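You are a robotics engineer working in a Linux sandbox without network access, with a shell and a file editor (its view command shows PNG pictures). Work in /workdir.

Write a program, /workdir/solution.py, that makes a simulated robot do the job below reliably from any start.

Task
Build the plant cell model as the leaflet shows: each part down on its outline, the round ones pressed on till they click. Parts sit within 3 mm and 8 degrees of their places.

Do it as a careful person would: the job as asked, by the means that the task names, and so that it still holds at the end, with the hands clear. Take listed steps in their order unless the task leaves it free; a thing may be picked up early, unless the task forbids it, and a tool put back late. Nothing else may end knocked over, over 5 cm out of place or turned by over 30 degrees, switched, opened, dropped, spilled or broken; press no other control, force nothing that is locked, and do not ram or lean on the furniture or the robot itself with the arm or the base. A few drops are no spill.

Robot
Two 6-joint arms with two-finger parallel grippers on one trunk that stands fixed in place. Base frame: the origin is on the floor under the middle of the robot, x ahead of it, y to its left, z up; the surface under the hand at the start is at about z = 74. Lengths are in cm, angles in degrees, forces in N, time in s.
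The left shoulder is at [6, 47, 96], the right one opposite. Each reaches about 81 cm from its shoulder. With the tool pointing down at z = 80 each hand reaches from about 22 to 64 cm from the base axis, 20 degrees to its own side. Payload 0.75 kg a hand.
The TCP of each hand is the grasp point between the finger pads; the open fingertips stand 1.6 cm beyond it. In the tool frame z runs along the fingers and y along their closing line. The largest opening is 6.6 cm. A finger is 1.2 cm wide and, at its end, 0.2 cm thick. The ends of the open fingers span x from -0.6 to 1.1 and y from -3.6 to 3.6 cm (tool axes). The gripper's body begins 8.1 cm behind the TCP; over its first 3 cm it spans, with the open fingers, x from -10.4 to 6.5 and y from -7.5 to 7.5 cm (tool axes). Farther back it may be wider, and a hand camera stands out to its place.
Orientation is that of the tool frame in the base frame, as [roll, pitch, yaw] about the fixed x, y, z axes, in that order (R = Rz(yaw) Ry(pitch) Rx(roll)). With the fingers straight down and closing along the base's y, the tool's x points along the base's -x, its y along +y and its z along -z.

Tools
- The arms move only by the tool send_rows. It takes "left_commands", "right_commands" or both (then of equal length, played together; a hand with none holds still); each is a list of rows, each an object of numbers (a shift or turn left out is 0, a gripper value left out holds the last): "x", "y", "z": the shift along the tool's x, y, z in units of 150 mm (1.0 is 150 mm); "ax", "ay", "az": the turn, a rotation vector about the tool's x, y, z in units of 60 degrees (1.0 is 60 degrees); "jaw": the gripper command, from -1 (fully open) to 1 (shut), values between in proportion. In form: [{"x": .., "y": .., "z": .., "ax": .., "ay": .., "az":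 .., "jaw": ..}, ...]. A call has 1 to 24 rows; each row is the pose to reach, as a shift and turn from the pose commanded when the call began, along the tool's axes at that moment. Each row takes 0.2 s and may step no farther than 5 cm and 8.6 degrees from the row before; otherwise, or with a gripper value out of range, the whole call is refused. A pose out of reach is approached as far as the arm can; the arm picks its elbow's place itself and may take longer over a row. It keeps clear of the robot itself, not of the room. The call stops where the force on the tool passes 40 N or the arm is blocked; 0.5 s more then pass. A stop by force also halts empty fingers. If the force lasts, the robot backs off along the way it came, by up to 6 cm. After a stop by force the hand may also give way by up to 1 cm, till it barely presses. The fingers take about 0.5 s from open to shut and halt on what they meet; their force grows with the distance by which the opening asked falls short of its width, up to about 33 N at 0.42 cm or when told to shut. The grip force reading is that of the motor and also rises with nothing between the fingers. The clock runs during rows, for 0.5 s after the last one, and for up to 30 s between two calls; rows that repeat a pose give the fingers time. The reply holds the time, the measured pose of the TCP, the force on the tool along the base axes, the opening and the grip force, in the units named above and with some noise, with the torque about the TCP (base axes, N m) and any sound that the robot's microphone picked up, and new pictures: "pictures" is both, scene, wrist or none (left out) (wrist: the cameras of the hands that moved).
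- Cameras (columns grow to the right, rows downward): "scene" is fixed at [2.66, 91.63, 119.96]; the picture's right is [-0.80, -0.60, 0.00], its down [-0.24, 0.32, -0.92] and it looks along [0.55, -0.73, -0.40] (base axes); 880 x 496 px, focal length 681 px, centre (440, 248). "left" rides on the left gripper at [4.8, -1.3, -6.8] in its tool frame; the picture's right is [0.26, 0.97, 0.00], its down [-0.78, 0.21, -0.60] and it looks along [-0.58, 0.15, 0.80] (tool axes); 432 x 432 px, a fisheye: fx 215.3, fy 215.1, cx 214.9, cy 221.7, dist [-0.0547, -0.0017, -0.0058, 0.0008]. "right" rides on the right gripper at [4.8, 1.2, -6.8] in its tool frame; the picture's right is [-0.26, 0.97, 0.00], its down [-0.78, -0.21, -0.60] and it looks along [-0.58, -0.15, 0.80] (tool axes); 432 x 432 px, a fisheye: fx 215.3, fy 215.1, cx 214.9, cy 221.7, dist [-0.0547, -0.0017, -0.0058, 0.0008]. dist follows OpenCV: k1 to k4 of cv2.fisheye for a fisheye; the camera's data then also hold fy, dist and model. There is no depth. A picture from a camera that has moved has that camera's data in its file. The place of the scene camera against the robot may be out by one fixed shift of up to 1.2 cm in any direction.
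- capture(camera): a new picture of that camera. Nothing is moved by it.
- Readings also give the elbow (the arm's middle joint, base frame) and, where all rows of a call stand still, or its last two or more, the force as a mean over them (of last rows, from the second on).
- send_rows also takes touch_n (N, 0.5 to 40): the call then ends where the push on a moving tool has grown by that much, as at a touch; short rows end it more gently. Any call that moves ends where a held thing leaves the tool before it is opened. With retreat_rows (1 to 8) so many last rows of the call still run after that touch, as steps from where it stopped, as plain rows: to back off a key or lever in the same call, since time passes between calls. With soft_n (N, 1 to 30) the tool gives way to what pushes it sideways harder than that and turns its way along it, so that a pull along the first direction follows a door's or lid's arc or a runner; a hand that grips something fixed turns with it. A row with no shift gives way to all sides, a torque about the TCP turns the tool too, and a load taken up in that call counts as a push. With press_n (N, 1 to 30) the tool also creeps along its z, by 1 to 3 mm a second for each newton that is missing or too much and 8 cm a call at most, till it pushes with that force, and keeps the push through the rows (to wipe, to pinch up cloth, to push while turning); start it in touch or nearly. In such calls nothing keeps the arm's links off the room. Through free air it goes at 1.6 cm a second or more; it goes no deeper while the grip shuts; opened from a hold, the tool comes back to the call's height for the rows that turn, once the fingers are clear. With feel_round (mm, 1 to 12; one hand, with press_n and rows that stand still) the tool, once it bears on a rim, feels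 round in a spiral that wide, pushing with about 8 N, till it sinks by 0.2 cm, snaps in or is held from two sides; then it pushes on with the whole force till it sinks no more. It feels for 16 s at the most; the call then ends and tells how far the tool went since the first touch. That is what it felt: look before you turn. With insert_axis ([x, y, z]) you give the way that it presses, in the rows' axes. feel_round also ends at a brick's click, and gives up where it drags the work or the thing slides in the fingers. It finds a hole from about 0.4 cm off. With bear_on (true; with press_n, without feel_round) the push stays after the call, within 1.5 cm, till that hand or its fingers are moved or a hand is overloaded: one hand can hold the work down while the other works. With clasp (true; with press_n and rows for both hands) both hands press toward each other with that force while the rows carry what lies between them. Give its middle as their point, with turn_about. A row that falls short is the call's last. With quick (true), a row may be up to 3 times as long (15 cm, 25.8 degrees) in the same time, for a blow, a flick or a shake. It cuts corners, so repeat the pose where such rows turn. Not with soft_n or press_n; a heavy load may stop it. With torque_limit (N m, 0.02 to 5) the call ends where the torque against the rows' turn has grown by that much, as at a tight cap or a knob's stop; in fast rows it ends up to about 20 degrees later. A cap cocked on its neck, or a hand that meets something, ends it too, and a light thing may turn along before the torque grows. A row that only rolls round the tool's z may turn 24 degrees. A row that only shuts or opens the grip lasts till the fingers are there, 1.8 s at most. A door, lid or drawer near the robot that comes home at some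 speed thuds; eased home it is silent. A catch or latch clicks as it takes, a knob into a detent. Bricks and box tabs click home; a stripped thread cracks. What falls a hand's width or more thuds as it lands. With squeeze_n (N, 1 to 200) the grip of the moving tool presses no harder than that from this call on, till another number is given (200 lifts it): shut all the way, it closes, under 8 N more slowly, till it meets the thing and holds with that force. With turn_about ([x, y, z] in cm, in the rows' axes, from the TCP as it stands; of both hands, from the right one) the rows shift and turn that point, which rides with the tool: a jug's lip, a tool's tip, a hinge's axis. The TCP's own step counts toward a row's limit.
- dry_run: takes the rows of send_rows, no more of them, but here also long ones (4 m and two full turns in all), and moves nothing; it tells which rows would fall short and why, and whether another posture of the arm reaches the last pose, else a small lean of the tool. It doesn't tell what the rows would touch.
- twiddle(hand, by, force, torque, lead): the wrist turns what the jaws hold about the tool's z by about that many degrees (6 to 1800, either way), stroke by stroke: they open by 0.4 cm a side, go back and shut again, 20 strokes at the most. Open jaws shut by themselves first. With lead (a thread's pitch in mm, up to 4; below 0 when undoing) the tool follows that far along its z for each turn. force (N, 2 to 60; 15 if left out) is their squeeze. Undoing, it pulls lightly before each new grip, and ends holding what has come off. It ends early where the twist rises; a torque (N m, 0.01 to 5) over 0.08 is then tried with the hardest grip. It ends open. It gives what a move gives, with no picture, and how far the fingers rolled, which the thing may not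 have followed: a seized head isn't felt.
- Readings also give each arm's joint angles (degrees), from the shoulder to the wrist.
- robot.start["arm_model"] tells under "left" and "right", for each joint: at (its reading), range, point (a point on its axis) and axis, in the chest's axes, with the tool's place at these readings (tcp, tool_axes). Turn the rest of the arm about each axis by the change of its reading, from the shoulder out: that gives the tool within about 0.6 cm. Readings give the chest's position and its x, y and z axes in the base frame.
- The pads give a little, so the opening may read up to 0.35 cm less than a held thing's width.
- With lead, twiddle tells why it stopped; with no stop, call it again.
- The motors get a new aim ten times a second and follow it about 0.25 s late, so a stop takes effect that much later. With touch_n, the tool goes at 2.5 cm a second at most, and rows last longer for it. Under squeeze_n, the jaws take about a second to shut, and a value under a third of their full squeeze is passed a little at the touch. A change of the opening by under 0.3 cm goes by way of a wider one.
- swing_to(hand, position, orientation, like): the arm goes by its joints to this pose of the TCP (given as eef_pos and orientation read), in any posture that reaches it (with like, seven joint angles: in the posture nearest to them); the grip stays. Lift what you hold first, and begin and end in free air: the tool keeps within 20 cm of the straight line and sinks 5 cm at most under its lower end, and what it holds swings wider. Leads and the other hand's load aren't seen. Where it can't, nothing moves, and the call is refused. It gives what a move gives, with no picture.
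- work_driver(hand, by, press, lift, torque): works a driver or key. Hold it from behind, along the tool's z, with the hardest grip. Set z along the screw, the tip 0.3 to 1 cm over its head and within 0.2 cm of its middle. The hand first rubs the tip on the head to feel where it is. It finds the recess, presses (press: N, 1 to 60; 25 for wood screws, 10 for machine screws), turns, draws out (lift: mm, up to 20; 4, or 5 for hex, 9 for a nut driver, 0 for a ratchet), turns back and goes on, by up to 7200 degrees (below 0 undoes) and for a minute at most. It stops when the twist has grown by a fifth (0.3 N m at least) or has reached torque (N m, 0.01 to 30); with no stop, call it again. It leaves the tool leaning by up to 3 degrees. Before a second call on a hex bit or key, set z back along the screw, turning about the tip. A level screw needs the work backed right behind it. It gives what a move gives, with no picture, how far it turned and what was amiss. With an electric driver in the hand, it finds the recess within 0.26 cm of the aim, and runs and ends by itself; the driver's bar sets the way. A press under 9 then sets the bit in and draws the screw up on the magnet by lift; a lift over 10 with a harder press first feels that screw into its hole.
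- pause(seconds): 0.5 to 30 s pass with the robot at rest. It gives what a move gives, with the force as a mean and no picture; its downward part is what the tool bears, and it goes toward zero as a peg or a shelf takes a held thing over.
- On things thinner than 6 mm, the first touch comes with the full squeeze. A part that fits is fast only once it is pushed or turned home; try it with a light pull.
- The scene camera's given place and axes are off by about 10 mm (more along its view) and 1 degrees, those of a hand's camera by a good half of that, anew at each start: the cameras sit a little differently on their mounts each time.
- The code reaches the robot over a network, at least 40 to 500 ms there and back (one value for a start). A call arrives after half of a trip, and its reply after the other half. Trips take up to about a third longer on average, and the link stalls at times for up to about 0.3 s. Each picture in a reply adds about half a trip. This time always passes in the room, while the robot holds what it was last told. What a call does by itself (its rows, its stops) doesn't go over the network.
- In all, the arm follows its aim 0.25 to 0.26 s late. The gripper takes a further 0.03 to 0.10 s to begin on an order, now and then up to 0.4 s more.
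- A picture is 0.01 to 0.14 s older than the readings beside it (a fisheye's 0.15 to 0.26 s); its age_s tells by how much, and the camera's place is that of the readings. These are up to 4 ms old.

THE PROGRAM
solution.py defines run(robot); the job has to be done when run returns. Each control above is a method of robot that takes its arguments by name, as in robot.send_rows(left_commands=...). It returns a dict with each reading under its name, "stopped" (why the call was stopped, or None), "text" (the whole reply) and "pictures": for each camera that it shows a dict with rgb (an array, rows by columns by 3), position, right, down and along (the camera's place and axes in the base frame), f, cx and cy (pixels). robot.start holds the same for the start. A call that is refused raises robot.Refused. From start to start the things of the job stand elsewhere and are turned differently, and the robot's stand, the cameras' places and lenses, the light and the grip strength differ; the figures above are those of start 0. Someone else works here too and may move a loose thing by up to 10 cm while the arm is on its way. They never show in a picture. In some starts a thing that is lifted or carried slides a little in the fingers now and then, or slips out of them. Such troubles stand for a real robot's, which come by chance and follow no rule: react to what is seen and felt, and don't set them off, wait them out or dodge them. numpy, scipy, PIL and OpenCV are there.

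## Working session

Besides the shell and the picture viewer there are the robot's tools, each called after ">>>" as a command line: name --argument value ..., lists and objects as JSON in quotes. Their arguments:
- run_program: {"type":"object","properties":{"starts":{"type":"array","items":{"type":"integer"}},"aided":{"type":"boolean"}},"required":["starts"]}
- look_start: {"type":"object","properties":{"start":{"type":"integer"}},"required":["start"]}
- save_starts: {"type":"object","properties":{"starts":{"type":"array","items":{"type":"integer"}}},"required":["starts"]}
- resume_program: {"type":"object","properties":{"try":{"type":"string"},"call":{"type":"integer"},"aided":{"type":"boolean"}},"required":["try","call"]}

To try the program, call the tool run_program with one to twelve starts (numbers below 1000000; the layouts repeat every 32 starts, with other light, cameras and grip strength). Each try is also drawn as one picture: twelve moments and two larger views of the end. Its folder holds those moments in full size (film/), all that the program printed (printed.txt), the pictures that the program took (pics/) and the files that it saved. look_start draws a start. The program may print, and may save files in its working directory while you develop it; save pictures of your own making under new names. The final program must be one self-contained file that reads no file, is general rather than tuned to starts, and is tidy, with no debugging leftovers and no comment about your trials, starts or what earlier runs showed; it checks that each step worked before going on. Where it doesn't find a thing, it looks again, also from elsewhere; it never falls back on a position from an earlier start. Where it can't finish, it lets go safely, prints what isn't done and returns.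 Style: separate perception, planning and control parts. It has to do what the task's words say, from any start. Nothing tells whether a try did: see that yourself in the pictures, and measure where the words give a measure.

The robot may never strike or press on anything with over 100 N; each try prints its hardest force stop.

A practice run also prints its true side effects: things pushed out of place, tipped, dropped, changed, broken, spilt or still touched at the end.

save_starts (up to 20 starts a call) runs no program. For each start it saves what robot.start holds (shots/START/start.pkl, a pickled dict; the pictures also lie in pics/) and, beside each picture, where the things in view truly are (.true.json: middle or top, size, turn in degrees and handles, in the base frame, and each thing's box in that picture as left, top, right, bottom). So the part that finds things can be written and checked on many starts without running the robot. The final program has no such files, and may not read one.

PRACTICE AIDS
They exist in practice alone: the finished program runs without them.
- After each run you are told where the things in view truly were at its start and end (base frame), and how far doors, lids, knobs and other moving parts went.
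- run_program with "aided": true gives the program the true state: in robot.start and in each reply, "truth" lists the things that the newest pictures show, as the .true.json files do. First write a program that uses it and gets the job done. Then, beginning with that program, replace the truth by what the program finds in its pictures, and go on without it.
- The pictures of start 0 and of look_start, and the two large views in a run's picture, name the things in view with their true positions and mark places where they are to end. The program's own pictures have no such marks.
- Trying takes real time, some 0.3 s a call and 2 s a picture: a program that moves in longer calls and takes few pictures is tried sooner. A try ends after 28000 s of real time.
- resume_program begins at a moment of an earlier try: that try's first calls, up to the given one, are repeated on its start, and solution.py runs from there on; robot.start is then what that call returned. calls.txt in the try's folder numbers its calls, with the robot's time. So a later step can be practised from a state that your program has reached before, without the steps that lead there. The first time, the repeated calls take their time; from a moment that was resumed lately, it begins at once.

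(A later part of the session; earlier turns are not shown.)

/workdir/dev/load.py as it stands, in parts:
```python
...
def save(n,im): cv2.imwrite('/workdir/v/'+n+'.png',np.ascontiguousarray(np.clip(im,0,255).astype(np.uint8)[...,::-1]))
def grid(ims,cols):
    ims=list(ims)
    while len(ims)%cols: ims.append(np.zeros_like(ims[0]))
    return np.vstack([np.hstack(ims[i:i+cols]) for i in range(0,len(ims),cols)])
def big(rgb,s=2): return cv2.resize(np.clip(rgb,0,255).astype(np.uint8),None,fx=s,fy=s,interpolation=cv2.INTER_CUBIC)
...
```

```bash
cd /workdir; ls shots | tr '\n' ' '; ls shots/26 shots/26/pics 2>/dev/null; python3 - <<'E'
import json,glob
for s in (58,90,122):
    for f in glob.glob(f'shots/{s}/pics/*.true.json'):
        d=json.load(open(f))
        th=d['things'] if isinstance(d,dict) and 'things' in d else d
        for t in (th if isinstance(th,list) else th.values()):
            if 'vesicle' in json.dumps(t): print(s,f.split('/')[-1],json.dumps(t)[:330])
E
cat dev/load.py; cat dev/rec.py; cat dev/trace.py; cat mk.sh l.sh
```

```text
0 1 10 11 12 122 13 14 15 2 26 3 4 5 58 6 7 8 9 90 shots/26:
pics
start.pkl

shots/26/pics:
000_left.json
000_left.png
000_left.true.json
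000_right.json
000_right.png
000_right.true.json
000_scene.json
000_scene.png
000_scene.true.json
58 000_scene.true.json {"name": "red vesicle", "centre": [37.2, 35.7, 74.8], "size": [1.6, 1.6, 1.8], "yaw": -103.0, "tilt": 90, "foot_top_z": [73.8, 75.7], "box": [414, 398, 436, 419]}
58 000_scene.true.json {"name": "red vesicle", "centre": [69.0, -39.8, 74.9], "size": [1.6, 1.6, 1.8], "yaw": 127.0, "tilt": 0, "foot_top_z": [74.0, 75.8], "box": [428, 179, 436, 189]}
58 000_right.true.json {"name": "red vesicle", "centre": [37.2, 35.7, 74.8], "size": [1.6, 1.6, 1.8], "yaw": -103.0, "tilt": 90, "foot_top_z": [73.8, 75.7], "box": [394, 104, 408, 122]}
58 000_right.true.json {"name": "red vesicle", "centre": [69.0, -39.8, 74.9], "size": [1.6, 1.6, 1.8], "yaw": 127.0, "tilt": 0, "foot_top_z": [74.0, 75.8]}
58 000_left.true.json {"name": "red vesicle", "centre": [37.2, 35.7, 74.8], "size": [1.6, 1.6, 1.8], "yaw": -103.0, "tilt": 90, "foot_top_z": [73.8, 75.7], "box": [250, 150, 264, 164]}
58 000_left.true.json {"name": "red vesicle", "centre": [69.0, -39.8, 74.9], "size": [1.6, 1.6, 1.8], "yaw": 127.0, "tilt": 0, "foot_top_z": [74.0, 75.8]}
90 000_scene.true.json {"name": "red vesicle", "centre": [37.2, 35.7, 74.8], "size": [1.6, 1.6, 1.8], "yaw": -103.0, "tilt": 90, "foot_top_z": [73.8, 75.7], "box": [425, 402, 446, 421]}
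90 000_scene.true.json {"name": "red vesicle", "centre": [69.0, -39.8, 74.9], "size": [1.6, 1.6, 1.8], "yaw": 127.0, "tilt": 0, "foot_top_z": [74.0, 75.8], "box": [382, 202, 389, 211]}
90 000_right.true.json {"name": "red vesicle", "centre": [37.2, 35.7, 74.8], "size": [1.6, 1.6, 1.8], "yaw": -103.0, "tilt": 90, "foot_top_z": [73.8, 75.7], "box": [385, 140, 396, 154]}
90 000_right.true.json {"name": "red vesicle", "centre": [69.0, -39.8, 74.9], "size": [1.6, 1.6, 1.8], "yaw": 127.0, "tilt": 0, "foot_top_z": [74.0, 75.8]}
90 000_left.true.json {"name": "red vesicle", "centre": [37.2, 35.7, 74.8], "size": [1.6, 1.6, 1.8], "yaw": -103.0, "tilt": 90, "foot_top_z": [73.8, 75.7], "box": [193, 120, 206, 134]}
90 000_left.true.json {"name": "red vesicle", "centre": [69.0, -39.8, 74.9], "size": [1.6, 1.6, 1.8], "yaw": 127.0, "tilt": 0, "foot_top_z": [74.0, 75.8]}
122 000_scene.true.json {"name": "red vesicle", "centre": [37.2, 35.7, 74.8], "size": [1.6, 1.6, 1.8], "yaw": -103.0, "tilt": 90, "foot_top_z": [73.8, 75.7], "box": [301, 247, 311, 256]}
122 000_scene.true.json {"name": "red vesicle", "centre": [69.0, -39.8, 74.9], "size": [1.6, 1.6, 1.8], "yaw": 127.0, "tilt": 0, "foot_top_z": [74.0, 75.8], "box": [708, 399, 725, 419]}
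122 000_right.true.json {"name": "red vesicle", "centre": [37.2, 35.7, 74.8], "size": [1.6, 1.6, 1.8], "yaw": -103.0, "tilt": 90, "foot_top_z": [73.8, 75.7], "box": [411, 117, 425, 135]}
122 000_right.true.json {"name": "red vesicle", "centre": [69.0, -39.8, 74.9], "size": [1.6, 1.6, 1.8], "yaw": 127.0, "tilt": 0, "foot_top_z": [74.0, 75.8]}
122 000_left.true.json {"name": "red vesicle", "centre": [37.2, 35.7, 74.8], "size": [1.6, 1.6, 1.8], "yaw": -103.0, "tilt": 90, "foot_top_z": [73.8, 75.7], "box": [216, 130, 231, 144]}
122 000_left.true.json {"name": "red vesicle", "centre": [69.0, -39.8, 74.9], "size": [1.6, 1.6, 1.8], "yaw": 127.0, "tilt": 0, "foot_top_z": [74.0, 75.8]}
import glob,pickle,time,json,os,sys
for _f in sorted(glob.glob('/workdir/src/*.py')): exec(compile(open(_f).read(),_f,'exec'))
np.set_printoptions(precision=2,suppress=True,linewidth=200)
def cam_pose(p):
    u,_,vt=np.linalg.svd(np.array([p['right'],p['down'],p['along']],float).T); return frame(p['position'],u@vt)
_L={}
def getlens(p):
    k=(p['f'],p['cx'],p['cy'])
    if k not in _L: _L[k]=Lens(p)
    return _L[k]
def save(n,im): cv2.imwrite('/workdir/v/'+n+'.png',np.ascontiguousarray(np.clip(im,0,255).astype(np.uint8)[...,::-1]))
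def grid(ims,cols):
    ims=list(ims)
    while len(ims)%cols: ims.append(np.zeros_like(ims[0]))
    return np.vstack([np.hstack(ims[i:i+cols]) for i in range(0,len(ims),cols)])
def big(rgb,s=2): return cv2.resize(np.clip(rgb,0,255).astype(np.uint8),None,fx=s,fy=s,interpolation=cv2.INTER_CUBIC)
def dots(im,uv,s=2,col=(0,0,255),r=1):
    for u in np.reshape(uv,(-1,2)):
        if np.isfinite(u).all() and abs(u).max()<2000: cv2.circle(im,tuple(np.int32(((u+.5)*s-.5)*16)),int(r*16),col,-1,cv2.LINE_AA,4)
from show import *
def getrec(run):
    D=pickle.load(open(f'/workdir/runs/{run}/rec.pkl','rb')); st=D['start']
    D['kin']={h:Kinematics(st['arm_model'][h],np.array(st['chest position'])) for h in ('left','right')}
    D['lens']={h:getlens(st['pictures'][h]) for h in ('left','right')}
    D['byn']={e['n']:e for e in D['views']}
    return D
def rmodel(D,e):
    m=ArmModel(D['kin'][e['h']],e['given']); m.values=e['values']; return m
def rview(D,e):
    m=rmodel(D,e); return View(e['rgb'],D['lens'][e['h']],m.camera(e['joints']),Fingers(m.mount,e['gap']),e['base'])
def rpic(D,e,s=2,box=(60,60,372,372),g=.8,notes=True):
    v=rview(D,e); o=np.array(box[:2])
    im=big((e['rgb'][box[1]:box[3],box[0]:box[2]]/255.)**g*255,s)
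    for n in e['notes'] if notes else ():
        if n[0] in('standing','held'):
            k=K[n[1]]; pose=inverse(v.pose)@n[3] if n[0]=='standing' else inverse(v.fingers.mount)@n[3]
            dots(im,v.lens.pixels(carry(pose,SHAPES[k].edges(pose)[0]))-o,s,(0,255,255),.7)
        if n[0]=='base':
            dots(im,v.lens.pixels(carry(n[1],TR.outline[::2]))-o,s,(255,0,255),.5)
    cv2.putText(im,f"{e['n']} {e['by'][0]}",(2,12),0,.45,(0,0,255),1); return im
TR=BaseTracker()
if __name__=='__main__':
    D=getrec(sys.argv[1]); ns=[int(a) for a in sys.argv[4:]]; cols=int(sys.argv[2]); s=float(sys.argv[3])
    box=tuple(map(int,os.environ.get('BOX','60,60,372,372').split(',')))
    es=[min(D['views'],key=lambda e:abs(e['n']-n)) for n in ns]
    save('r',grid([rpic(D,e,s,box,notes=not os.environ.get('RAW')) for e in es],cols))
# ---- development only ----
import pickle, time, traceback
np.set_printoptions(precision=2,suppress=True,linewidth=220)
LIMIT=950
class Rec:
    def __init__(s,robot): s._r=robot; s.start=robot.start; s.Refused=robot.Refused; s.f=open('log.txt','w',buffering=1); s.truth=robot.start.get('truth'); s.t0=time.time(); s.clock=0; s.n=0; s.calls=[]; s.views=[]; s.last={}
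    def __getattr__(s,n):
        f=getattr(s._r,n)
        def g(**k):
            if s.n>LIMIT: raise RuntimeError('too long')
            r=f(**k); s.n+=1; s.clock=r.get('clock',s.clock)
            if n!='capture': s.last=r
            s.calls.append((n,k,{a:b for a,b in r.items() if a not in('pictures','truth') and (a!='text' or 'press_n' in k)}))
            if n=='capture': s.truth=r.get('truth')
            o=[v for a,v in r.items() if 'out of reach' in a]
            if r.get('stopped') or r.get('heard') or o: s.p('   !',n,(r.get('stopped') or '').split(': ',1)[-1][:50],r.get('heard') or '',*o)
            return r
        return g
    def p(s,*a): print(f'{s.n:4d} {s.clock:4.0f}',*a,file=s.f)
R=None; BLD=None
def _wrap(owner,name,before=None,after=None):
    f=owner[name] if isinstance(owner,dict) else getattr(owner,name)
    def g(*a,**k):
        if before: before(*a,**k)
        try: r=f(*a,**k)
        except Setback as e:
            if not hasattr(e,'told'): e.told=1; R.p('SETBACK',name,e)
            raise
        if after: after(r,*a,**k)
        return r
    if isinstance(owner,dict): owner[name]=g
    else: setattr(owner,name,g)
def _pose(T): return f"({T[0,3]:.1f},{T[1,3]:.1f},{T[2,3]:.2f} y{yaw_of(T):.0f} l{lean_of(T):.0f})"
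def _tool(T): return f"h{bearing(-T[:2,0]):.0f} t{tilt_of(T):.0f}"
def _true(kind,T):
    ts=[t for t in R.truth or [] if kind.name in t['name']]
    if not ts: return ''
    t=min(ts,key=lambda t:np.linalg.norm(np.array(t['centre'])-T[:3,3])); B=[b for b in R.truth if 'base' in b['name']]
    s=f"TRUE {t['centre'][:2]} z{t['foot_top_z'][0]} y{t['yaw']:.0f} l{t['tilt']}"
    if B:
        c=carry(inverse(level_frame(*B[0]['centre'][:2],76,B[0]['yaw'])),t['centre']); sl=min([x for x in SLOTS if x.kind==kind],key=lambda x:np.hypot(x.x-c[0],x.y-c[1]))
        if np.hypot(sl.x-c[0],sl.y-c[1])<3: s+=f" slot{c[:2]-(sl.x,sl.y)} {wrap(t['yaw']-B[0]['yaw']-sl.yaw,180):.0f}"
    return s
def _shot(r,arm,base):
    import inspect
    R.views.append(dict(n=R.n,h=arm.side,rgb=r.rgb.astype(np.uint8),joints=arm.joints,gap=arm.gap,values=arm.model.values.copy(),given=arm.model.given_mount,base=BLD.bench.base.copy(),placed=[SLOTS.index(x) for x in BLD.bench.placed],truth=R.truth,by=[f.function for f in inspect.stack(0)[1:9] if f.function not in('g','look')][:3],notes=[]))
def _note(*a): R.views[-1]['notes'].append(a)
_wrap(Arm,'shoot',after=_shot)
def _survey(r,s):
    R.p('base',_pose(s.bench.base),'sights',len(s.calibration.sights),'worst',np.sort(abs(s.calibration._misses(np.concatenate([m.values for m in s.calibration.models]))))[-3:])
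    for k in KINDS: R.p('  ',k.name[:6],*[f"{_pose(p.pose)}{p.sureness:.2f}" for p in s.bench.parts if p.kind==k])
_wrap(Survey,'map_table',after=_survey)
_wrap(Survey,'look_for',before=lambda s,k:len(s.bench.sure(k))<s.bench.wanted(k) and R.p('LOOK FOR',k.name))
_wrap(Survey,'inspect',before=lambda s:R.p('INSPECT'),after=lambda r,s:R.p('INSPECTED',len(s.bench.placed)))
_wrap(PullPlanner,'best',after=lambda r,s:R.p('pull',round(r.distance,1),r.arm and r.arm.side,[p.kind.name for p in (r.blockers(s.bench) if r.distance else [])]))
_wrap(Handling,'pull_base',after=lambda r,s,p:R.p('pulled',_pose(s.bench.base)))
_wrap(Handling,'take',before=lambda s,p:R.p('TAKE',p.part.kind.name,p.arm.side,_pose(p.part.pose),_tool(p.part.pose@p.grip),f"skew {wrap(bearing(-p.grip[:2,0]),180)*(not p.part.kind.round):.0f} gap {p.gap:.1f}/{p.height} cost {p.cost:.1f}"),after=lambda r,s,p:R.p('  held',r.held[:3,3],'gap',r.arm.gap))
def _rs(r,v,kind,guess,*a): _note('standing',kind.name,guess,r[0],r[1]); R.p('    stand',R.views[-1]['by'][0][:9],twist_of(inverse(guess)@r[0])[[0,1,2,5]],f'{r[1]:.2f}',_pose(r[0]),_true(kind,r[0]))
_wrap(globals(),'refit_standing',after=_rs)
def _rh(r,v,kind,held): _note('held',kind.name,held,r[0],r[1]); R.p('    inhand',twist_of(inverse(held)@r[0]),f'{r[1]:.2f}')
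_wrap(globals(),'refit_held',after=_rh)
def _loc(r,s,v,*a):
    if r is None: R.p('    NO BASE')
    else: _note('base',r.pose,r.hits,r.support); R.fit=r
_wrap(BaseTracker,'locate',after=_loc)
_wrap(Fitting,'_sight',after=lambda r,s:R.p('    sight',s.load.miss(s.goal),R.fit.hits,f'{R.fit.support:.2f}'))
_wrap(Fitting,'run',before=lambda s:R.p('FIT',SLOTS.index(s.slot),_tool(s.load.tool_for(s.goal))),after=lambda r,s:R.p('  OK' if s.slot in s.bench.placed else '  NOT OK',SLOTS.index(s.slot),_true(s.slot.kind,s.goal)))
FIT=None
_wrap(Fitting,'_enter',before=lambda s:globals().__setitem__('FIT',s),after=lambda r,s:r and R.p('    lower 0',s.load.miss(s.goal)[:3],R.last[s.arm.side+'_wrist_force']))
_wrap(Arm,'sink',before=lambda s,*a:R.p('    hover',FIT.load.miss(FIT._hover)[:3]),after=lambda r,s,*a:R.p('    lower 1',FIT.load.miss(FIT.goal)[:3],R.last[s.side+'_wrist_force']))
_wrap(Arm,'feel_in',after=lambda r,s,f:R.p('    feel',f,[v for k,v in R.last.items() if 'went since' in k]))
_wrap(Arm,'settle',after=lambda r,s,p,pt,*a,**k:R.p('    settle',carry(s.tool,pt)-carry(p,pt)))
_wrap(Handling,'set_down',before=lambda s,l,p:R.p('SET',_pose(p),_tool(l.tool_for(p))))
_wrap(globals(),'seat_support',after=lambda r,*a:R.p('    seat',round(r,2)))
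_wrap(Handling,'check')
_wrap(Handling,'press_again',before=lambda s,l,sl:R.p('SETBACK (info) press again',sl.kind.name))
for _n in('_fill','_advance','_move_part','_bring_base_in_reach'): _wrap(Builder,_n)
_wrap(Builder,'build',before=lambda s:globals().__setitem__('BLD',s))
_run=run
def run(robot):
    global R
    R=Rec(robot)
    try: _run(R)
    except BaseException: R.p(traceback.format_exc()); print('CRASH')
    finally:
        R.p('END placed',len(BLD.bench.placed),'real',round(time.time()-R.t0),'cpu',round(time.process_time()),'pics',len(R.views))
        st={k:v for k,v in robot.start.items()}
        pickle.dump(dict(start=st,views=R.views,calls=R.calls),open('rec.pkl','wb'))
#!/bin/bash
cd /workdir; for f in src/*.py; do python3 -c "import sys;print(open('$f').read().strip()+'\n\n')"; done | python3 -c "import sys;print(sys.stdin.read().strip())" > final.py
if [ "$1" = final ]; then cp final.py solution.py; else cat final.py dev/trace.py $1 > solution.py; fi
python3 -c "exec(open('solution.py').read())" && wc -l solution.py
#!/bin/bash
cd /workdir; python3 dev/l1.py "$@" | sed -E 's/INSPECT (s[01][.0-9]+ ){15}INSPECTED 15//' | grep -vE '^ *[0-9]+ [a-z]+ [LR] t[0-9]+ (SET *|FIT[0-9]+ t[0-9]+ (v[-.0-9]+ |snap |s[01][.0-9]+ ){1,7}OK *)$' | sed -E 's/(s[01]\.[0-9]+ ){6,}/.. /' | grep -v '^$' | cut -c1-${W:-260}
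```

```bash
cd /workdir; ls runs/028_start26/pics | grep png | tr '\n' ' ' | cut -c1-1500; echo; cat runs/028_start26/pics/$(ls runs/028_start26/pics | grep json | sed -n 30p); cat src/32_base.py | head -60; cat dev/show.py | head -30; nproc; free -g
```

```text
000_left.png 000_right.png 000_scene.png 006_right.png 009_right.png 011_right.png 014_right.png 017_right.png 019_right.png 025_left.png 028_left.png 030_left.png 033_left.png 035_left.png 038_left.png 040_left.png 043_left.png 045_left.png 049_right.png 052_right.png 054_right.png 057_right.png 061_left.png 064_left.png 066_left.png 075_left.png 077_left.png 087_left.png 091_right.png 095_right.png 097_right.png 101_right.png 106_right.png 112_right.png 120_left.png 124_left.png 128_left.png 130_left.png 133_left.png 135_left.png 139_left.png 142_left.png 144_left.png 148_left.png 152_left.png 155_left.png 158_left.png 160_left.png 165_left.png 167_left.png 171_left.png 174_left.png 176_left.png 178_left.png 182_right.png 184_right.png 186_right.png 188_right.png 192_left.png 194_left.png 196_left.png 198_left.png 200_left.png 205_left.png 209_left.png 212_left.png 215_left.png 219_left.png 224_left.png 227_left.png 231_left.png 239_left.png 241_left.png 247_left.png 250_left.png 252_left.png 258_left.png 265_left.png 267_left.png 272_left.png 274_left.png 276_left.png 278_left.png 282_left.png 284_left.png 287_left.png 291_left.png 293_left.png 298_left.png 300_left.png 304_left.png 307_left.png 309_left.png 311_left.png 314_right.png 316_right.png 318_right.png 321_right.png 324_left.png 326_left.png 328_left.png 331_left.png 333_left.png 335_left.png 340_left.png 342_left.png 345_left.png 349_left.png 351_left.png 354_left.png 358_left.png 360_left.png 364_left.png 366_l

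{"position": [47.92, -10.45, 81.05], "right": [0.9629, 0.2554, 0.0873], "down": [0.0563, -0.5064, 0.8605], "along": [0.2639, -0.8236, -0.502], "f": 215.3, "cx": 214.9, "cy": 221.7, "fy": 215.1, "dist": [-0.0547, -0.0017, -0.0058, 0.0008], "model": "fisheye", "age_s": 0.21}# ======================================================================
# Perception: the cell base
# ======================================================================

class BaseTracker:
    """Finds the cell base's pose in a camera from its rim, its printed outlines and the parts that sit on it."""

    OUTER, INNER_TOP, INNER_FOOT = range(3)

    def __init__(self):
        points, tangents, inks, owners = [], [], [], []
        for number, slot in enumerate(SLOTS):
            if slot.z == 0:
                kind = slot.kind
                ring, along = oval(kind.length / 2 + 0.018, kind.width / 2 + 0.02, kind.power,
                                   int(6 * (kind.length + kind.width)))
                points.append(carry(slot.pose, ring))
                tangents.append(along @ slot.pose[:3, :3].T)
                inks += [self._ink_filter(kind.ink)] * len(ring)
                owners += [number] * len(ring)
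        self.outline, self.outline_tangents = np.vstack(points), np.vstack(tangents)
        self.inks, self.owners = np.array(inks, np.float32), np.array(owners)
        self.outer = octagon(*BASE_HALF, BASE_CORNER)
        self.inner = octagon(BASE_HALF[0] - RIM_WIDTH, BASE_HALF[1] - RIM_WIDTH, BASE_CORNER - 0.586 * RIM_WIDTH)
        rim = []
        for edge, corners, z in ((self.OUTER, self.outer, RIM_HEIGHT), (self.INNER_TOP, self.inner, RIM_HEIGHT),
                                 (self.INNER_FOOT, self.inner, 0)):
            for a, b in zip(corners, np.roll(corners, -1, 0)):
                count = int(np.linalg.norm(b - a) * 1.5)
                rim += [[*(a + (b - a) * k / (count + 1)), z, *unit(b - a), 0, edge] for k in range(1, count + 1)]
        rim = np.array(rim)
        self.rim, self.rim_tangents, self.rim_edges = rim[:, :3], rim[:, 3:6], rim[:, 6]
        self.rim_outward = np.cross(self.rim_tangents, (0, 0, 1))

    @staticmethod
    def _ink_filter(ink):
        contrast = np.log(np.array(ink) + 8) - np.log(FLOOR_COLOUR + 8)
        weights = contrast - 0.84 * contrast.mean()
        return weights / (weights @ contrast)

    def _outline_edges(self, view, pose, reach, placed):
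        eye = inverse(pose)[:3, 3]
        sharp = eye[2] / np.square(self.outline - eye).sum(1) * view.lens.focal[0] > 4.5
        pixels, normals = edge_normals(view.lens, pose, self.outline, self.outline_tangents)
        use = sharp & ~np.isin(self.owners, [SLOTS.index(slot) for slot in placed]) & view.is_clear(pixels)
        if not use.any():
            return Edges(self.outline[use], normals[use], pixels[use], np.zeros(0))
        pixels, normals, side = pixels[use], normals[use], 9
        offsets = np.arange(-reach - 5, reach + 5.1, 0.5)
        values = profiles(view.log, pixels, normals, offsets)
        ink = gaussian_filter1d(np.einsum("nsc,nc->ns", values, self.inks[use]), 1.5, axis=1)
        rise, fall = (ink[:, side:-side] - other for other in (ink[:, :-2 * side], ink[:, 2 * side:]))
        index, rows = np.minimum(rise, fall).argmax(1), np.arange(len(pixels))
        flanks = np.minimum(values[rows, index], values[rows, index + 2 * side])
        seen = (np.minimum(rise, fall)[rows, index] > 0.2) & (flanks[:, 1] > np.log(60))
        found = pixels + (offsets[side] + 0.5 * peak_near(rise + fall, index))[:, None] * normals
        return Edges(self.outline[use], normals, found, 1.0 * seen)

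    def _rim_edges(self, view, pose, reach):
        eye = inverse(pose)[:3, 3]
from load import *
def getlog(run):
    L=pickle.load(open(f'/workdir/runs/{run}/log.pkl','rb')); E=pickle.load(open(f'/workdir/runs/{run}/extra.pkl','rb'))
    for e in E: e['pic']=L[e['i']][2]['pictures'][e['h']]; e['truth']=L[e['i']][2].get('truth')
    f=f'/workdir/runs/{run}/models.pkl'
    if os.path.exists(f):
        M=pickle.load(open(f,'rb')); st=L[0][2]; mod={}
        for h,(vals,mount) in M.items():
            mod[h]=ArmModel(Kinematics(st['arm_model'][h],np.array(st['chest position'])),mount); mod[h].values=vals
        for e in E: m=mod[e['h']]; e['tool']=m.tool(e['joints']); e['mount']=m.mount; e['cam']=e['tool']@e['mount']; e['model']=m
    return L,E
def eview(e):
    return View(e['pic']['rgb'],getlens(e['pic']),e['cam'],Fingers(e['mount'],e['gap']),e['G'][e['h']]@level_frame(*e['base']['centre'][:2],76,e['base']['yaw']))
def crop(e,s=3,box=(130,110,310,290),g=.8):
    im=big((e['pic']['rgb'][box[1]:box[3],box[0]:box[2]]/255.)**g*255,s); cv2.putText(im,f"{e['i']} {e['tag']} {e.get('kind','')}",(2,12),0,.45,(0,0,255),1); return im
S7=[0,2,3,6,9,10,14,15]
K={k.name:k for k in KINDS}
def overlay(v,sh,pose,size=190,txt='',g=.75,pose2=None):
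    P=sh.outline(pose)[0]; px=v.lens.pixels(carry(pose,P)); c=(px.max(0)+px.min(0))/2; r=int((px.max(0)-px.min(0)).max()/2*1.25+5)
    o=np.round(c).astype(int)-r; im=cv2.getRectSubPix(v.rgb,(2*r+1,2*r+1),tuple(map(float,o+r))); s=size/(2*r+1)
    im=cv2.resize(((np.clip(im,0,255)/255)**g*255).astype(np.uint8),(size,size),interpolation=cv2.INTER_CUBIC)
    if pose2 is not None: dots(im,v.lens.pixels(carry(pose2,sh.outline(pose2)[0][::2]))-o,s,(255,0,255),.6)
    dots(im,px[::2]-o,s,(0,255,255),.8); cr=sh.edges(pose)[0][64:]
    if len(cr): dots(im,v.lens.pixels(carry(pose,cr[::2]))-o,s,(255,255,255),.6)
    cv2.putText(im,txt,(1,11),0,.4,(255,255,255),1); return im
2
               total        used        free      shared  buff/cache   available
Mem:               3           0           3           0           0           3
Swap:              0           0           0
```

```bash
cd /workdir; cat src/50_kin.py; cat dev/drop.py; cat dev/stress.py; cat dev/seatoff.py
```

```text
# ======================================================================
# The arms' geometry and its calibration
# ======================================================================

class Kinematics:
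    """One arm's geometry as its motors read it."""

    def __init__(self, model, chest):
        upright, points, axes, limits = np.eye(4), [], [], []
        for angle, point, axis, span in zip(model["at"], model["point"], model["axis"], model["range"]):
            if any(axis):
                points.append(carry(upright, point) + chest)
                axes.append(np.round(upright[:3, :3] @ axis))
                limits.append(span)
                upright = upright @ self._about(np.array(point), -angle * unit(np.array(axis)))
        self.points, self.axes, self.limits = np.array(points), np.array(axes), np.array(limits)
        self.tip = carry(upright, model["tcp"]) + chest
        self.shoulder = self.points[1]
        upper = self.points[2] - self.shoulder
        self.upper_arm, self.crank = np.hypot(upper[0], upper[2]), bearing((upper[2], upper[0]))
        self.forearm = self.points[4, 2] - self.points[2, 2]
        self.hand = self.tip[2] - self.points[4, 2]

    @staticmethod
    def _about(point, vector):
        axes = turn(vector)
        return frame(point - axes @ point, axes)

    def chain(self, joints):
        """The tool's pose, and a point and the axis of each joint."""
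        pose, points, axes = np.eye(4), [], []
        for angle, point, axis in zip(joints, self.points, self.axes):
            points.append(carry(pose, point))
            axes.append(pose[:3, :3] @ axis)
            pose = pose @ self._about(point, angle * axis)
        return pose @ frame(self.tip), np.array(points), np.array(axes)

    def forward(self, joints):
        return self.chain(joints)[0]

    def wrist(self, pose):
        """From the shoulder to the wrist."""
        return pose[..., :3, 3] - self.hand * pose[..., :3, 2] - self.shoulder

    def inverse(self, pose):
        """Joint angles of a pose, or of a stack of poses, elbow up; the arm stretches toward a pose out of reach."""
        x, y, z = np.moveaxis(self.wrist(pose), -1, 0)
        a, b = self.upper_arm, self.forearm
        bend = np.arccos(np.clip((x * x + y * y + z * z - a * a - b * b) / (2 * a * b), -1, 0.985))
        waist, lift = bearing((x, y)), bearing((z, np.hypot(x, y))) - bearing((a + b * np.cos(bend), b * np.sin(bend)))
        forearm = tool_axes(waist, 180 - lift - np.degrees(bend))
        rest = np.moveaxis(np.swapaxes(forearm, -1, -2) @ pose[..., :3, :3], (-2, -1), (0, 1))
        hand = bearing(rest[:2, 2]), bearing((rest[2, 2], np.hypot(*rest[:2, 2]))), bearing((-rest[2, 0], rest[2, 1]))
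        return np.stack([waist, lift - self.crank, np.degrees(bend) + self.crank, *hand], -1) * self.axes.sum(1)

    def jacobian(self, joints):
        """Shift (cm) and turn (degrees) of the tool per degree of each joint."""
        pose, points, axes = self.chain(joints)
        return np.c_[np.radians(np.cross(axes, pose[:3, 3] - points)), axes].T

    def leverage(self, joints):
        """The lever of the hand's weight about each joint, about 1 when stretched out."""
        pose, points, axes = self.chain(joints)
        middle = pose[:3, 3] - self.hand / 2 * pose[:3, 2]
        return (np.cross(middle - points, (0, 0, -1)) * axes).sum(1) / (1, 50, 30, 10, 10, 10)


class ArmModel:
    """Where a hand and its camera truly are for given readings: joint offsets, sag and the camera's seat."""

    SPREAD = np.r_[1.5, 1.0, 1.0, 3.0, 2.0, 3.0,
                   1e-3, 0.4, 0.4, 0.5, 0.5, 1e-3,
                   0.5, 0.5, 0.9, 0.6, 0.6, 0.6]

    def __init__(self, kinematics, mount):
        self.kinematics, self.given_mount = kinematics, mount
        self.values = np.zeros(len(self.SPREAD))

    @property
    def mount(self):
        return self.given_mount @ twist(self.values[12:])

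    @property
    def offsets(self):
        return self.values[:6]

    def bias(self, joints):
        return self.offsets + self.values[6:12] * self.kinematics.leverage(joints)

    def tool(self, joints):
        return self.kinematics.forward(joints + self.bias(joints))

    def camera(self, joints):
        return self.tool(joints) @ self.mount

    def joints(self, tool):
        true = self.kinematics.inverse(tool)
        return true - self.bias(true)


class Calibration:
    """Fits the arms' models to sights of the cell base, which lies level on the table."""

    def __init__(self, models):
        self.models = models
        self.sights = []
        self.series = 0

    def add_sight(self, model, joints, base_in_camera):
        self.sights.append((model, joints, model.kinematics.leverage(joints), base_in_camera, self.series))

    def note_base_moved(self):
        self.series += 1

    def _misses(self, all_values):
        values_of = dict(zip(self.models, np.split(all_values, len(self.models))))
        misses, groups = [], {}
        for model, joints, leverage, base_in_camera, series in self.sights:
            values = values_of[model]
            tool = model.kinematics.forward(joints + values[:6] + values[6:12] * leverage)
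            base = tool @ model.given_mount @ twist(values[12:]) @ base_in_camera
            misses += [(base[2, 3] - FLOOR_Z) / 0.12, *(np.degrees(base[:2, 2]) / 0.25)]
            groups.setdefault(series, []).append(base)
        for bases in groups.values():
            places = np.array([[*base[:2, 3], yaw_of(inverse(bases[0]) @ base)] for base in bases])
            misses += list(((places - places.mean(0)) / (0.15, 0.15, 0.35)).ravel())
        return np.array(misses)

    def solve(self):
        values = np.concatenate([model.values for model in self.models])
        spread = np.tile(ArmModel.SPREAD, len(self.models))
        for tolerance in (20, 4, 2):
            misses = self._misses(values)
            jacobian = np.stack([self._misses(values + 1e-4 * step) - misses for step in np.eye(len(values))], 1) * 1e4
            trust = 1 / (1 + np.square(misses / tolerance))
            normal = jacobian.T @ (jacobian * trust[:, None]) + np.diag(spread ** -2)
            values = values - np.linalg.solve(normal, jacobian.T @ (trust * misses) + values / spread ** 2)
        for model, part in zip(self.models, np.split(values, len(self.models))):
            model.values = part


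# ---- development only: my own drops, to see how parts land ----
RNG=None; DROP=None
_send0=Arm._send
def _send(s,steps,gap=None,**o):
    global DROP
    if DROP is not None and len(steps)>3:
        k=int(RNG.integers(2,len(steps))); w=DROP; DROP=None
        rows=[dict(zip(("x","y","z","ax","ay","az"),(st/(15,15,15,60,60,60)).tolist())) for st in steps[:k+2]]
        for r in rows[k-1:]: r['jaw']=float(np.clip(1-2*(w+.6)/WIDEST_GAP,-1,1))
        s._call(s.robot.send_rows,**{s.side+'_commands':rows})
        R.p('DROPPED at',_pose(s.tool),'row',k,'of',len(steps))
        s.stopped='the thing has left the tool'; s._lose_aim(); return False
    return _send0(s,steps,gap,**o)
Arm._send=_send
# ---- development only: ploughed parts and my own low drops ----
LIMIT=1000; RNG=None; DROPS=0
_best=PullPlanner.best
PullPlanner.best=lambda s: replace(_best(s),blockers=())
def _rng(arm):
    global RNG
    if RNG is None: RNG=np.random.default_rng(int(abs(arm.joints).sum()*1000)%9999)
    return RNG
def _drop(load):
    arm=load.arm; R.p('DROPPED',load.kind.name); arm.grip(min(load.width+1,6.6)); arm.move(raised(arm.tool,4)); arm.grip(0); arm.stopped='the held thing left the tool'
_carry=Handling.carry
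def _c(s,load,pose):
    if not hasattr(load,'tried'):
        load.tried=1
        if _rng(load.arm).random()<.08:
            load.arm.move(shifted(load.arm.tool,(.5,.5,1.3))); _drop(load); s.check(load)
    return _carry(s,load,pose)
Handling.carry=_c
_enter=Fitting._enter
def _e(s):
    global DROPS
    if DROPS<2 and not hasattr(s,'tried') and _rng(s.arm).random()<.12:
        DROPS+=1; s.arm.move(shifted(s.arm.tool,(*RNG.normal(0,.5,2),-.2))); _drop(s.load); s.handling.check(s.load)
    s.tried=1
    return _enter(s)
Fitting._enter=_e
from rec import *
from multiprocessing import Pool
def one(run):
    D=getrec(run); out=[]
    for e in D['views']:
        if e['by'][0]!='_verify' or not e['truth']: continue
        slot=SLOTS[e['placed'][-1]]
        if slot.kind.round: continue
        b=[n for n in e['notes'] if n[0]=='base']
        B=[t for t in e['truth'] if 'base' in t['name']]
        if not b or not B: continue
        v=rview(D,e); seat=b[0][1]@slot.pose
        fit=SHAPES[slot.kind].fit(v,seat,(0.05,0.05,0.03,0.2,0.2,1),above=0.6)
        fit2=SHAPES[slot.kind].fit(v,fit.pose,(0.1,0.1,0.02,0.2,0.2,2),above=0.6)
        inv=inverse(level_frame(*B[0]['centre'][:2],76,B[0]['yaw'])@slot.pose)
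        c=min([carry(inv,t['centre'])[:2] for t in e['truth'] if slot.kind.name in t['name']],key=np.linalg.norm)
        out.append((run,SLOTS.index(slot),c,twist_of(inverse(seat)@fit.pose)[:2],twist_of(inverse(seat)@fit2.pose)[:2],fit.support))
    return out
if __name__=='__main__':
    runs=[os.path.basename(os.path.dirname(f)) for f in sorted(glob.glob('/workdir/runs/02[256]_*/rec.pkl'))]
    rows=sum(Pool(4).map(one,runs),[])
    for s in sorted({r[1] for r in rows}):
        R=[r for r in rows if r[1]==s and np.linalg.norm(r[2])<1]
        print(s,len(R),'true sd',np.std([r[2] for r in R],0),'err1',np.std([r[3]-r[2] for r in R],0),'err2',np.std([r[4]-r[2] for r in R],0))
    for r in rows:
        if r[1]==14: print(r[0],r[2],r[3],r[4],round(r[5],2))
```

```bash
cd /workdir; ls runs/028_start26/pics | grep png | tail -n +100 | tr '\n' ' ' | cut -c1-1200; python3 dev/mont.py 2>&1 | head -3; cat dev/mont.py; cd dev; python3 - <<'E'
from load import *
from PIL import Image
ns=[120,124,128,130,133,135,139,142,144,148,152,155,158,160,165,167,171,174]
ims=[]
for n in ns:
    im=np.array(Image.open(f'/workdir/runs/028_start26/pics/{n:03d}_left.png').convert('RGB'))
    o=big((im[130:290,130:290]/255.)**.8*255,1.6); cv2.putText(o,str(n),(2,12),0,.45,(0,0,255),1); ims.append(o)
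save('a',grid(ims,6))
E
```

```text
326_left.png 328_left.png 331_left.png 333_left.png 335_left.png 340_left.png 342_left.png 345_left.png 349_left.png 351_left.png 354_left.png 358_left.png 360_left.png 364_left.png 366_left.png 369_left.png 371_left.png 374_left.png 376_left.png 381_left.png 383_left.png 385_left.png 387_left.png 390_right.png 392_right.png 394_right.png 396_right.png 400_left.png 402_left.png 406_left.png 408_left.png 410_left.png 412_left.png 415_left.png 418_left.png 421_left.png 424_left.png 428_left.png 430_left.png 432_left.png 434_left.png 436_left.png 438_left.png 440_left.png 442_left.png 445_left.png 448_left.png 452_left.png 457_left.png 462_left.png 466_left.png 469_left.png 474_left.png 480_left.png 483_left.png 487_left.png 490_left.png 493_left.png 500_left.png 505_left.png 510_left.png 512_left.png 517_left.png 523_left.png 528_left.png 534_left.png 536_left.png 538_left.png 540_left.png 544_right.png 546_right.png 548_right.png 550_right.png 553_left.png 555_left.png 557_left.png 559_left.png 564_left.png 567_left.png 570_left.png 573_left.png 577_left.png 581_left.png 584_left.png 587_left.png 590_left.png 593_left.png 596_left.png 598_left.png 604_left.png 609_left.png 615_left.
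Traceback (most recent call last):
  File "/workdir/dev/mont.py", line 2, in <module>
    out=sys.argv[1]; cols=int(sys.argv[2]); sc=float(sys.argv[3]); fs=sys.argv[4:]
import sys,cv2,numpy as np
out=sys.argv[1]; cols=int(sys.argv[2]); sc=float(sys.argv[3]); fs=sys.argv[4:]
ims=[]
for f in fs:
    im=cv2.imread(f); im=cv2.resize(im,None,fx=sc,fy=sc,interpolation=cv2.INTER_CUBIC if sc>1 else cv2.INTER_AREA)
    cv2.putText(im,f.split('/')[-1][:-4],(2,12),0,0.45,(255,255,255),1); ims.append(im)
H=max(i.shape[0] for i in ims);W=max(i.shape[1] for i in ims)
ims=[cv2.copyMakeBorder(i,0,H-i.shape[0],0,W-i.shape[1],0) for i in ims]
while len(ims)%cols: ims.append(np.zeros_like(ims[0]))
cv2.imwrite(out,np.vstack([np.hstack(ims[i:i+cols]) for i in range(0,len(ims),cols)]))
```

View /workdir/v/a.png

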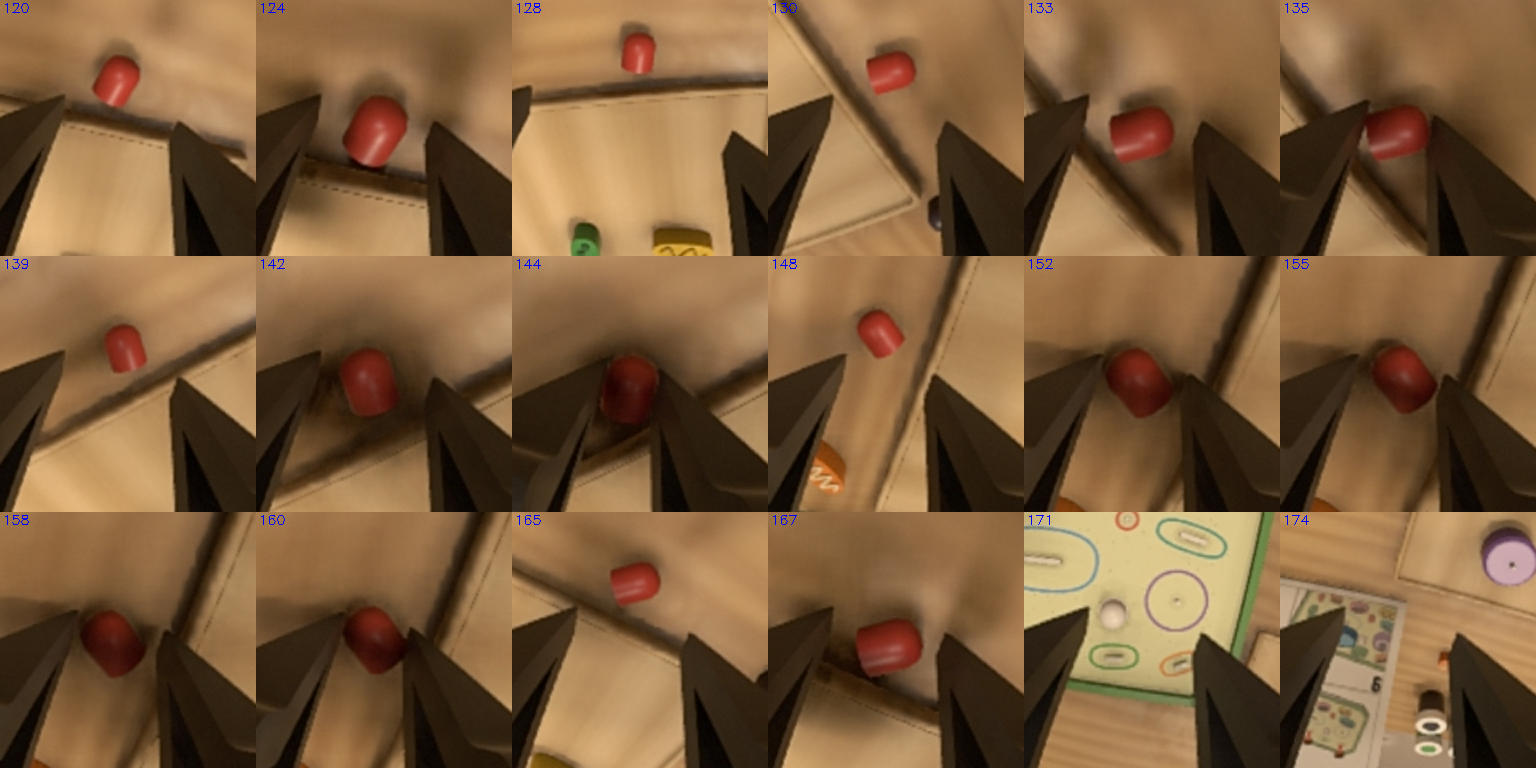

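```bash
cd /workdir; cat dev/ed.py; grep -n "SHAPES\[\|\.kind\b" src/32_base.py; sed -n 60,136p src/32_base.py | grep -n "SHAPES\|shape" ; cat dev/lint.py; cat dev/l1.py
```

```text
def sub(f,a,b,cnt=1):
    f='/workdir/'+f; s=open(f).read(); assert a in s,(f,a); open(f,'w').write(s.replace(a,b,cnt))
def between(f,a,b,new):
    f='/workdir/'+f; s=open(f).read(); i=s.index(a); j=len(s) if b is None else s.index(b,i); open(f,'w').write(s[:i]+new+s[j:])
14:                kind = slot.kind
85:        edges = SHAPES[slot.kind].measure(view, pose @ slot.pose, reach, above=0.6)
26:        edges = SHAPES[slot.kind].measure(view, pose @ slot.pose, reach, above=0.6)
import ast,re,collections,sys
src=open('/workdir/final.py').read(); tree=ast.parse(src)
words=collections.Counter()
for n in ast.walk(tree):
    if isinstance(n,ast.Name) and isinstance(n.ctx,ast.Load): words[n.id]+=1
    elif isinstance(n,ast.Attribute) and isinstance(n.ctx,ast.Load): words[n.attr]+=1
for n in ast.walk(tree):
    if isinstance(n,(ast.FunctionDef,ast.ClassDef)) and not words[n.name] and not n.name.startswith('__') and n.name!='run': print('unused def',n.name,n.lineno)
    if isinstance(n,(ast.Import,ast.ImportFrom)):
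        for a in n.names:
            if not words[(a.asname or a.name)]: print('unused import',a.name)
    if isinstance(n,ast.Attribute) and isinstance(n.ctx,ast.Store) and not words[n.attr]: print('unused attr',n.attr,n.lineno)
    if isinstance(n,(ast.Module,ast.ClassDef)):
        for b in n.body:
            if isinstance(b,(ast.Assign,ast.AnnAssign)):
                for t in ast.walk(b):
                    if isinstance(t,ast.Name) and isinstance(t.ctx,ast.Store) and not words[t.id]: print('unused const',t.id,b.lineno)
    if isinstance(n,ast.FunctionDef):
        loads={m.id for m in ast.walk(n) if isinstance(m,ast.Name) and isinstance(m.ctx,ast.Load)}
        for m in ast.walk(n):
            if isinstance(m,ast.Name) and isinstance(m.ctx,ast.Store) and m.id not in loads and m.id!='_': print('unused local',m.id,m.lineno)
        for a in n.args.args:
            if a.arg not in loads and a.arg!='self': print('unused arg',a.arg,n.name,n.lineno)
        if n.end_lineno-n.lineno>28: print('long',n.name,n.end_lineno-n.lineno)
L=src.split('\n'); print('lines',len(L),'over120:',[(i+1,len(l)) for i,l in enumerate(L) if len(l)>120])
print('no docstring:',[n.name for n in ast.walk(tree) if isinstance(n,ast.ClassDef) and not ast.get_docstring(n)])
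print([l.strip() for l in L if '#' in l and '=====' not in l])
import sys,re
for run in sys.argv[1:]:
    L=open(f'/workdir/runs/{run}/log.txt').read().split('\n'); print('\n==',run,end=' ')
    def num(l,k=3): return ','.join(f'{float(x):.2f}'.replace('0.','.') for x in re.search(r'\[(.*?)\]',l).group(1).split()[:k])
    out=[]
    for i,l in enumerate(L):
        w=l[10:].split()
        if not w: continue
        if w[0]=='TAKE': out.append(f'\n{l[:4]} {w[1][:6]} {[x for x in w if x in("left","right")][0][0].upper()} {w[-7]}'); st=0
        elif w[0]=='FIT': out.append(f'FIT{w[1]} {w[3]}')
        elif w[0]=='SET': out.append('SET')
        elif w[0]=='inhand':
            v=[float(x) for x in re.search(r'\[(.*?)\]',l).group(1).split()]
            if max(map(abs,v[:3]))>.2 or max(map(abs,v[3:]))>3: out.append(f'[inhand {l[:4].strip()} '+num(l,6)+']')
        elif w[0]=='lower': out.append('v'+num(l).split(',')[2])
        elif w[0]=='feel': out.append('F')
        elif w[0]=='seat': out.append('s'+w[1])
        elif w[0]=='OK': out.append('OK')
        elif w[0]=='NOT': out.append('NOTOK')
        elif w[0]=='NO': out.append('NB')
        elif w[0]=='LOOK': out.append(f'\n{l[:4]} LOOK')
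        elif w[0] in('pull','pulled'): out.append(' '.join(w[:3]) if w[0]=='pull' else 'pulled')
        elif w[0]=='SETBACK': out.append(f'SB({l[:4].strip()}):'+' '.join(w[2:]))
        elif w[0]=='!': out.append(w[-1] if w[-1] in('snap','pop') else '' if 'sank and' in l else '!'+l[:4].strip()+' '+' '.join(w[2:9]))
        elif w[0]=='END': out.append('\n'+l)
        elif w[0].isupper() and len(w[0])>3 and w[0].isalpha(): out.append(' '.join(w[:8]))
        elif 'Traceback' in l or not l[:4].strip().isdigit(): out.append('\n'+l)
    print(*[o for o in out if o])
```

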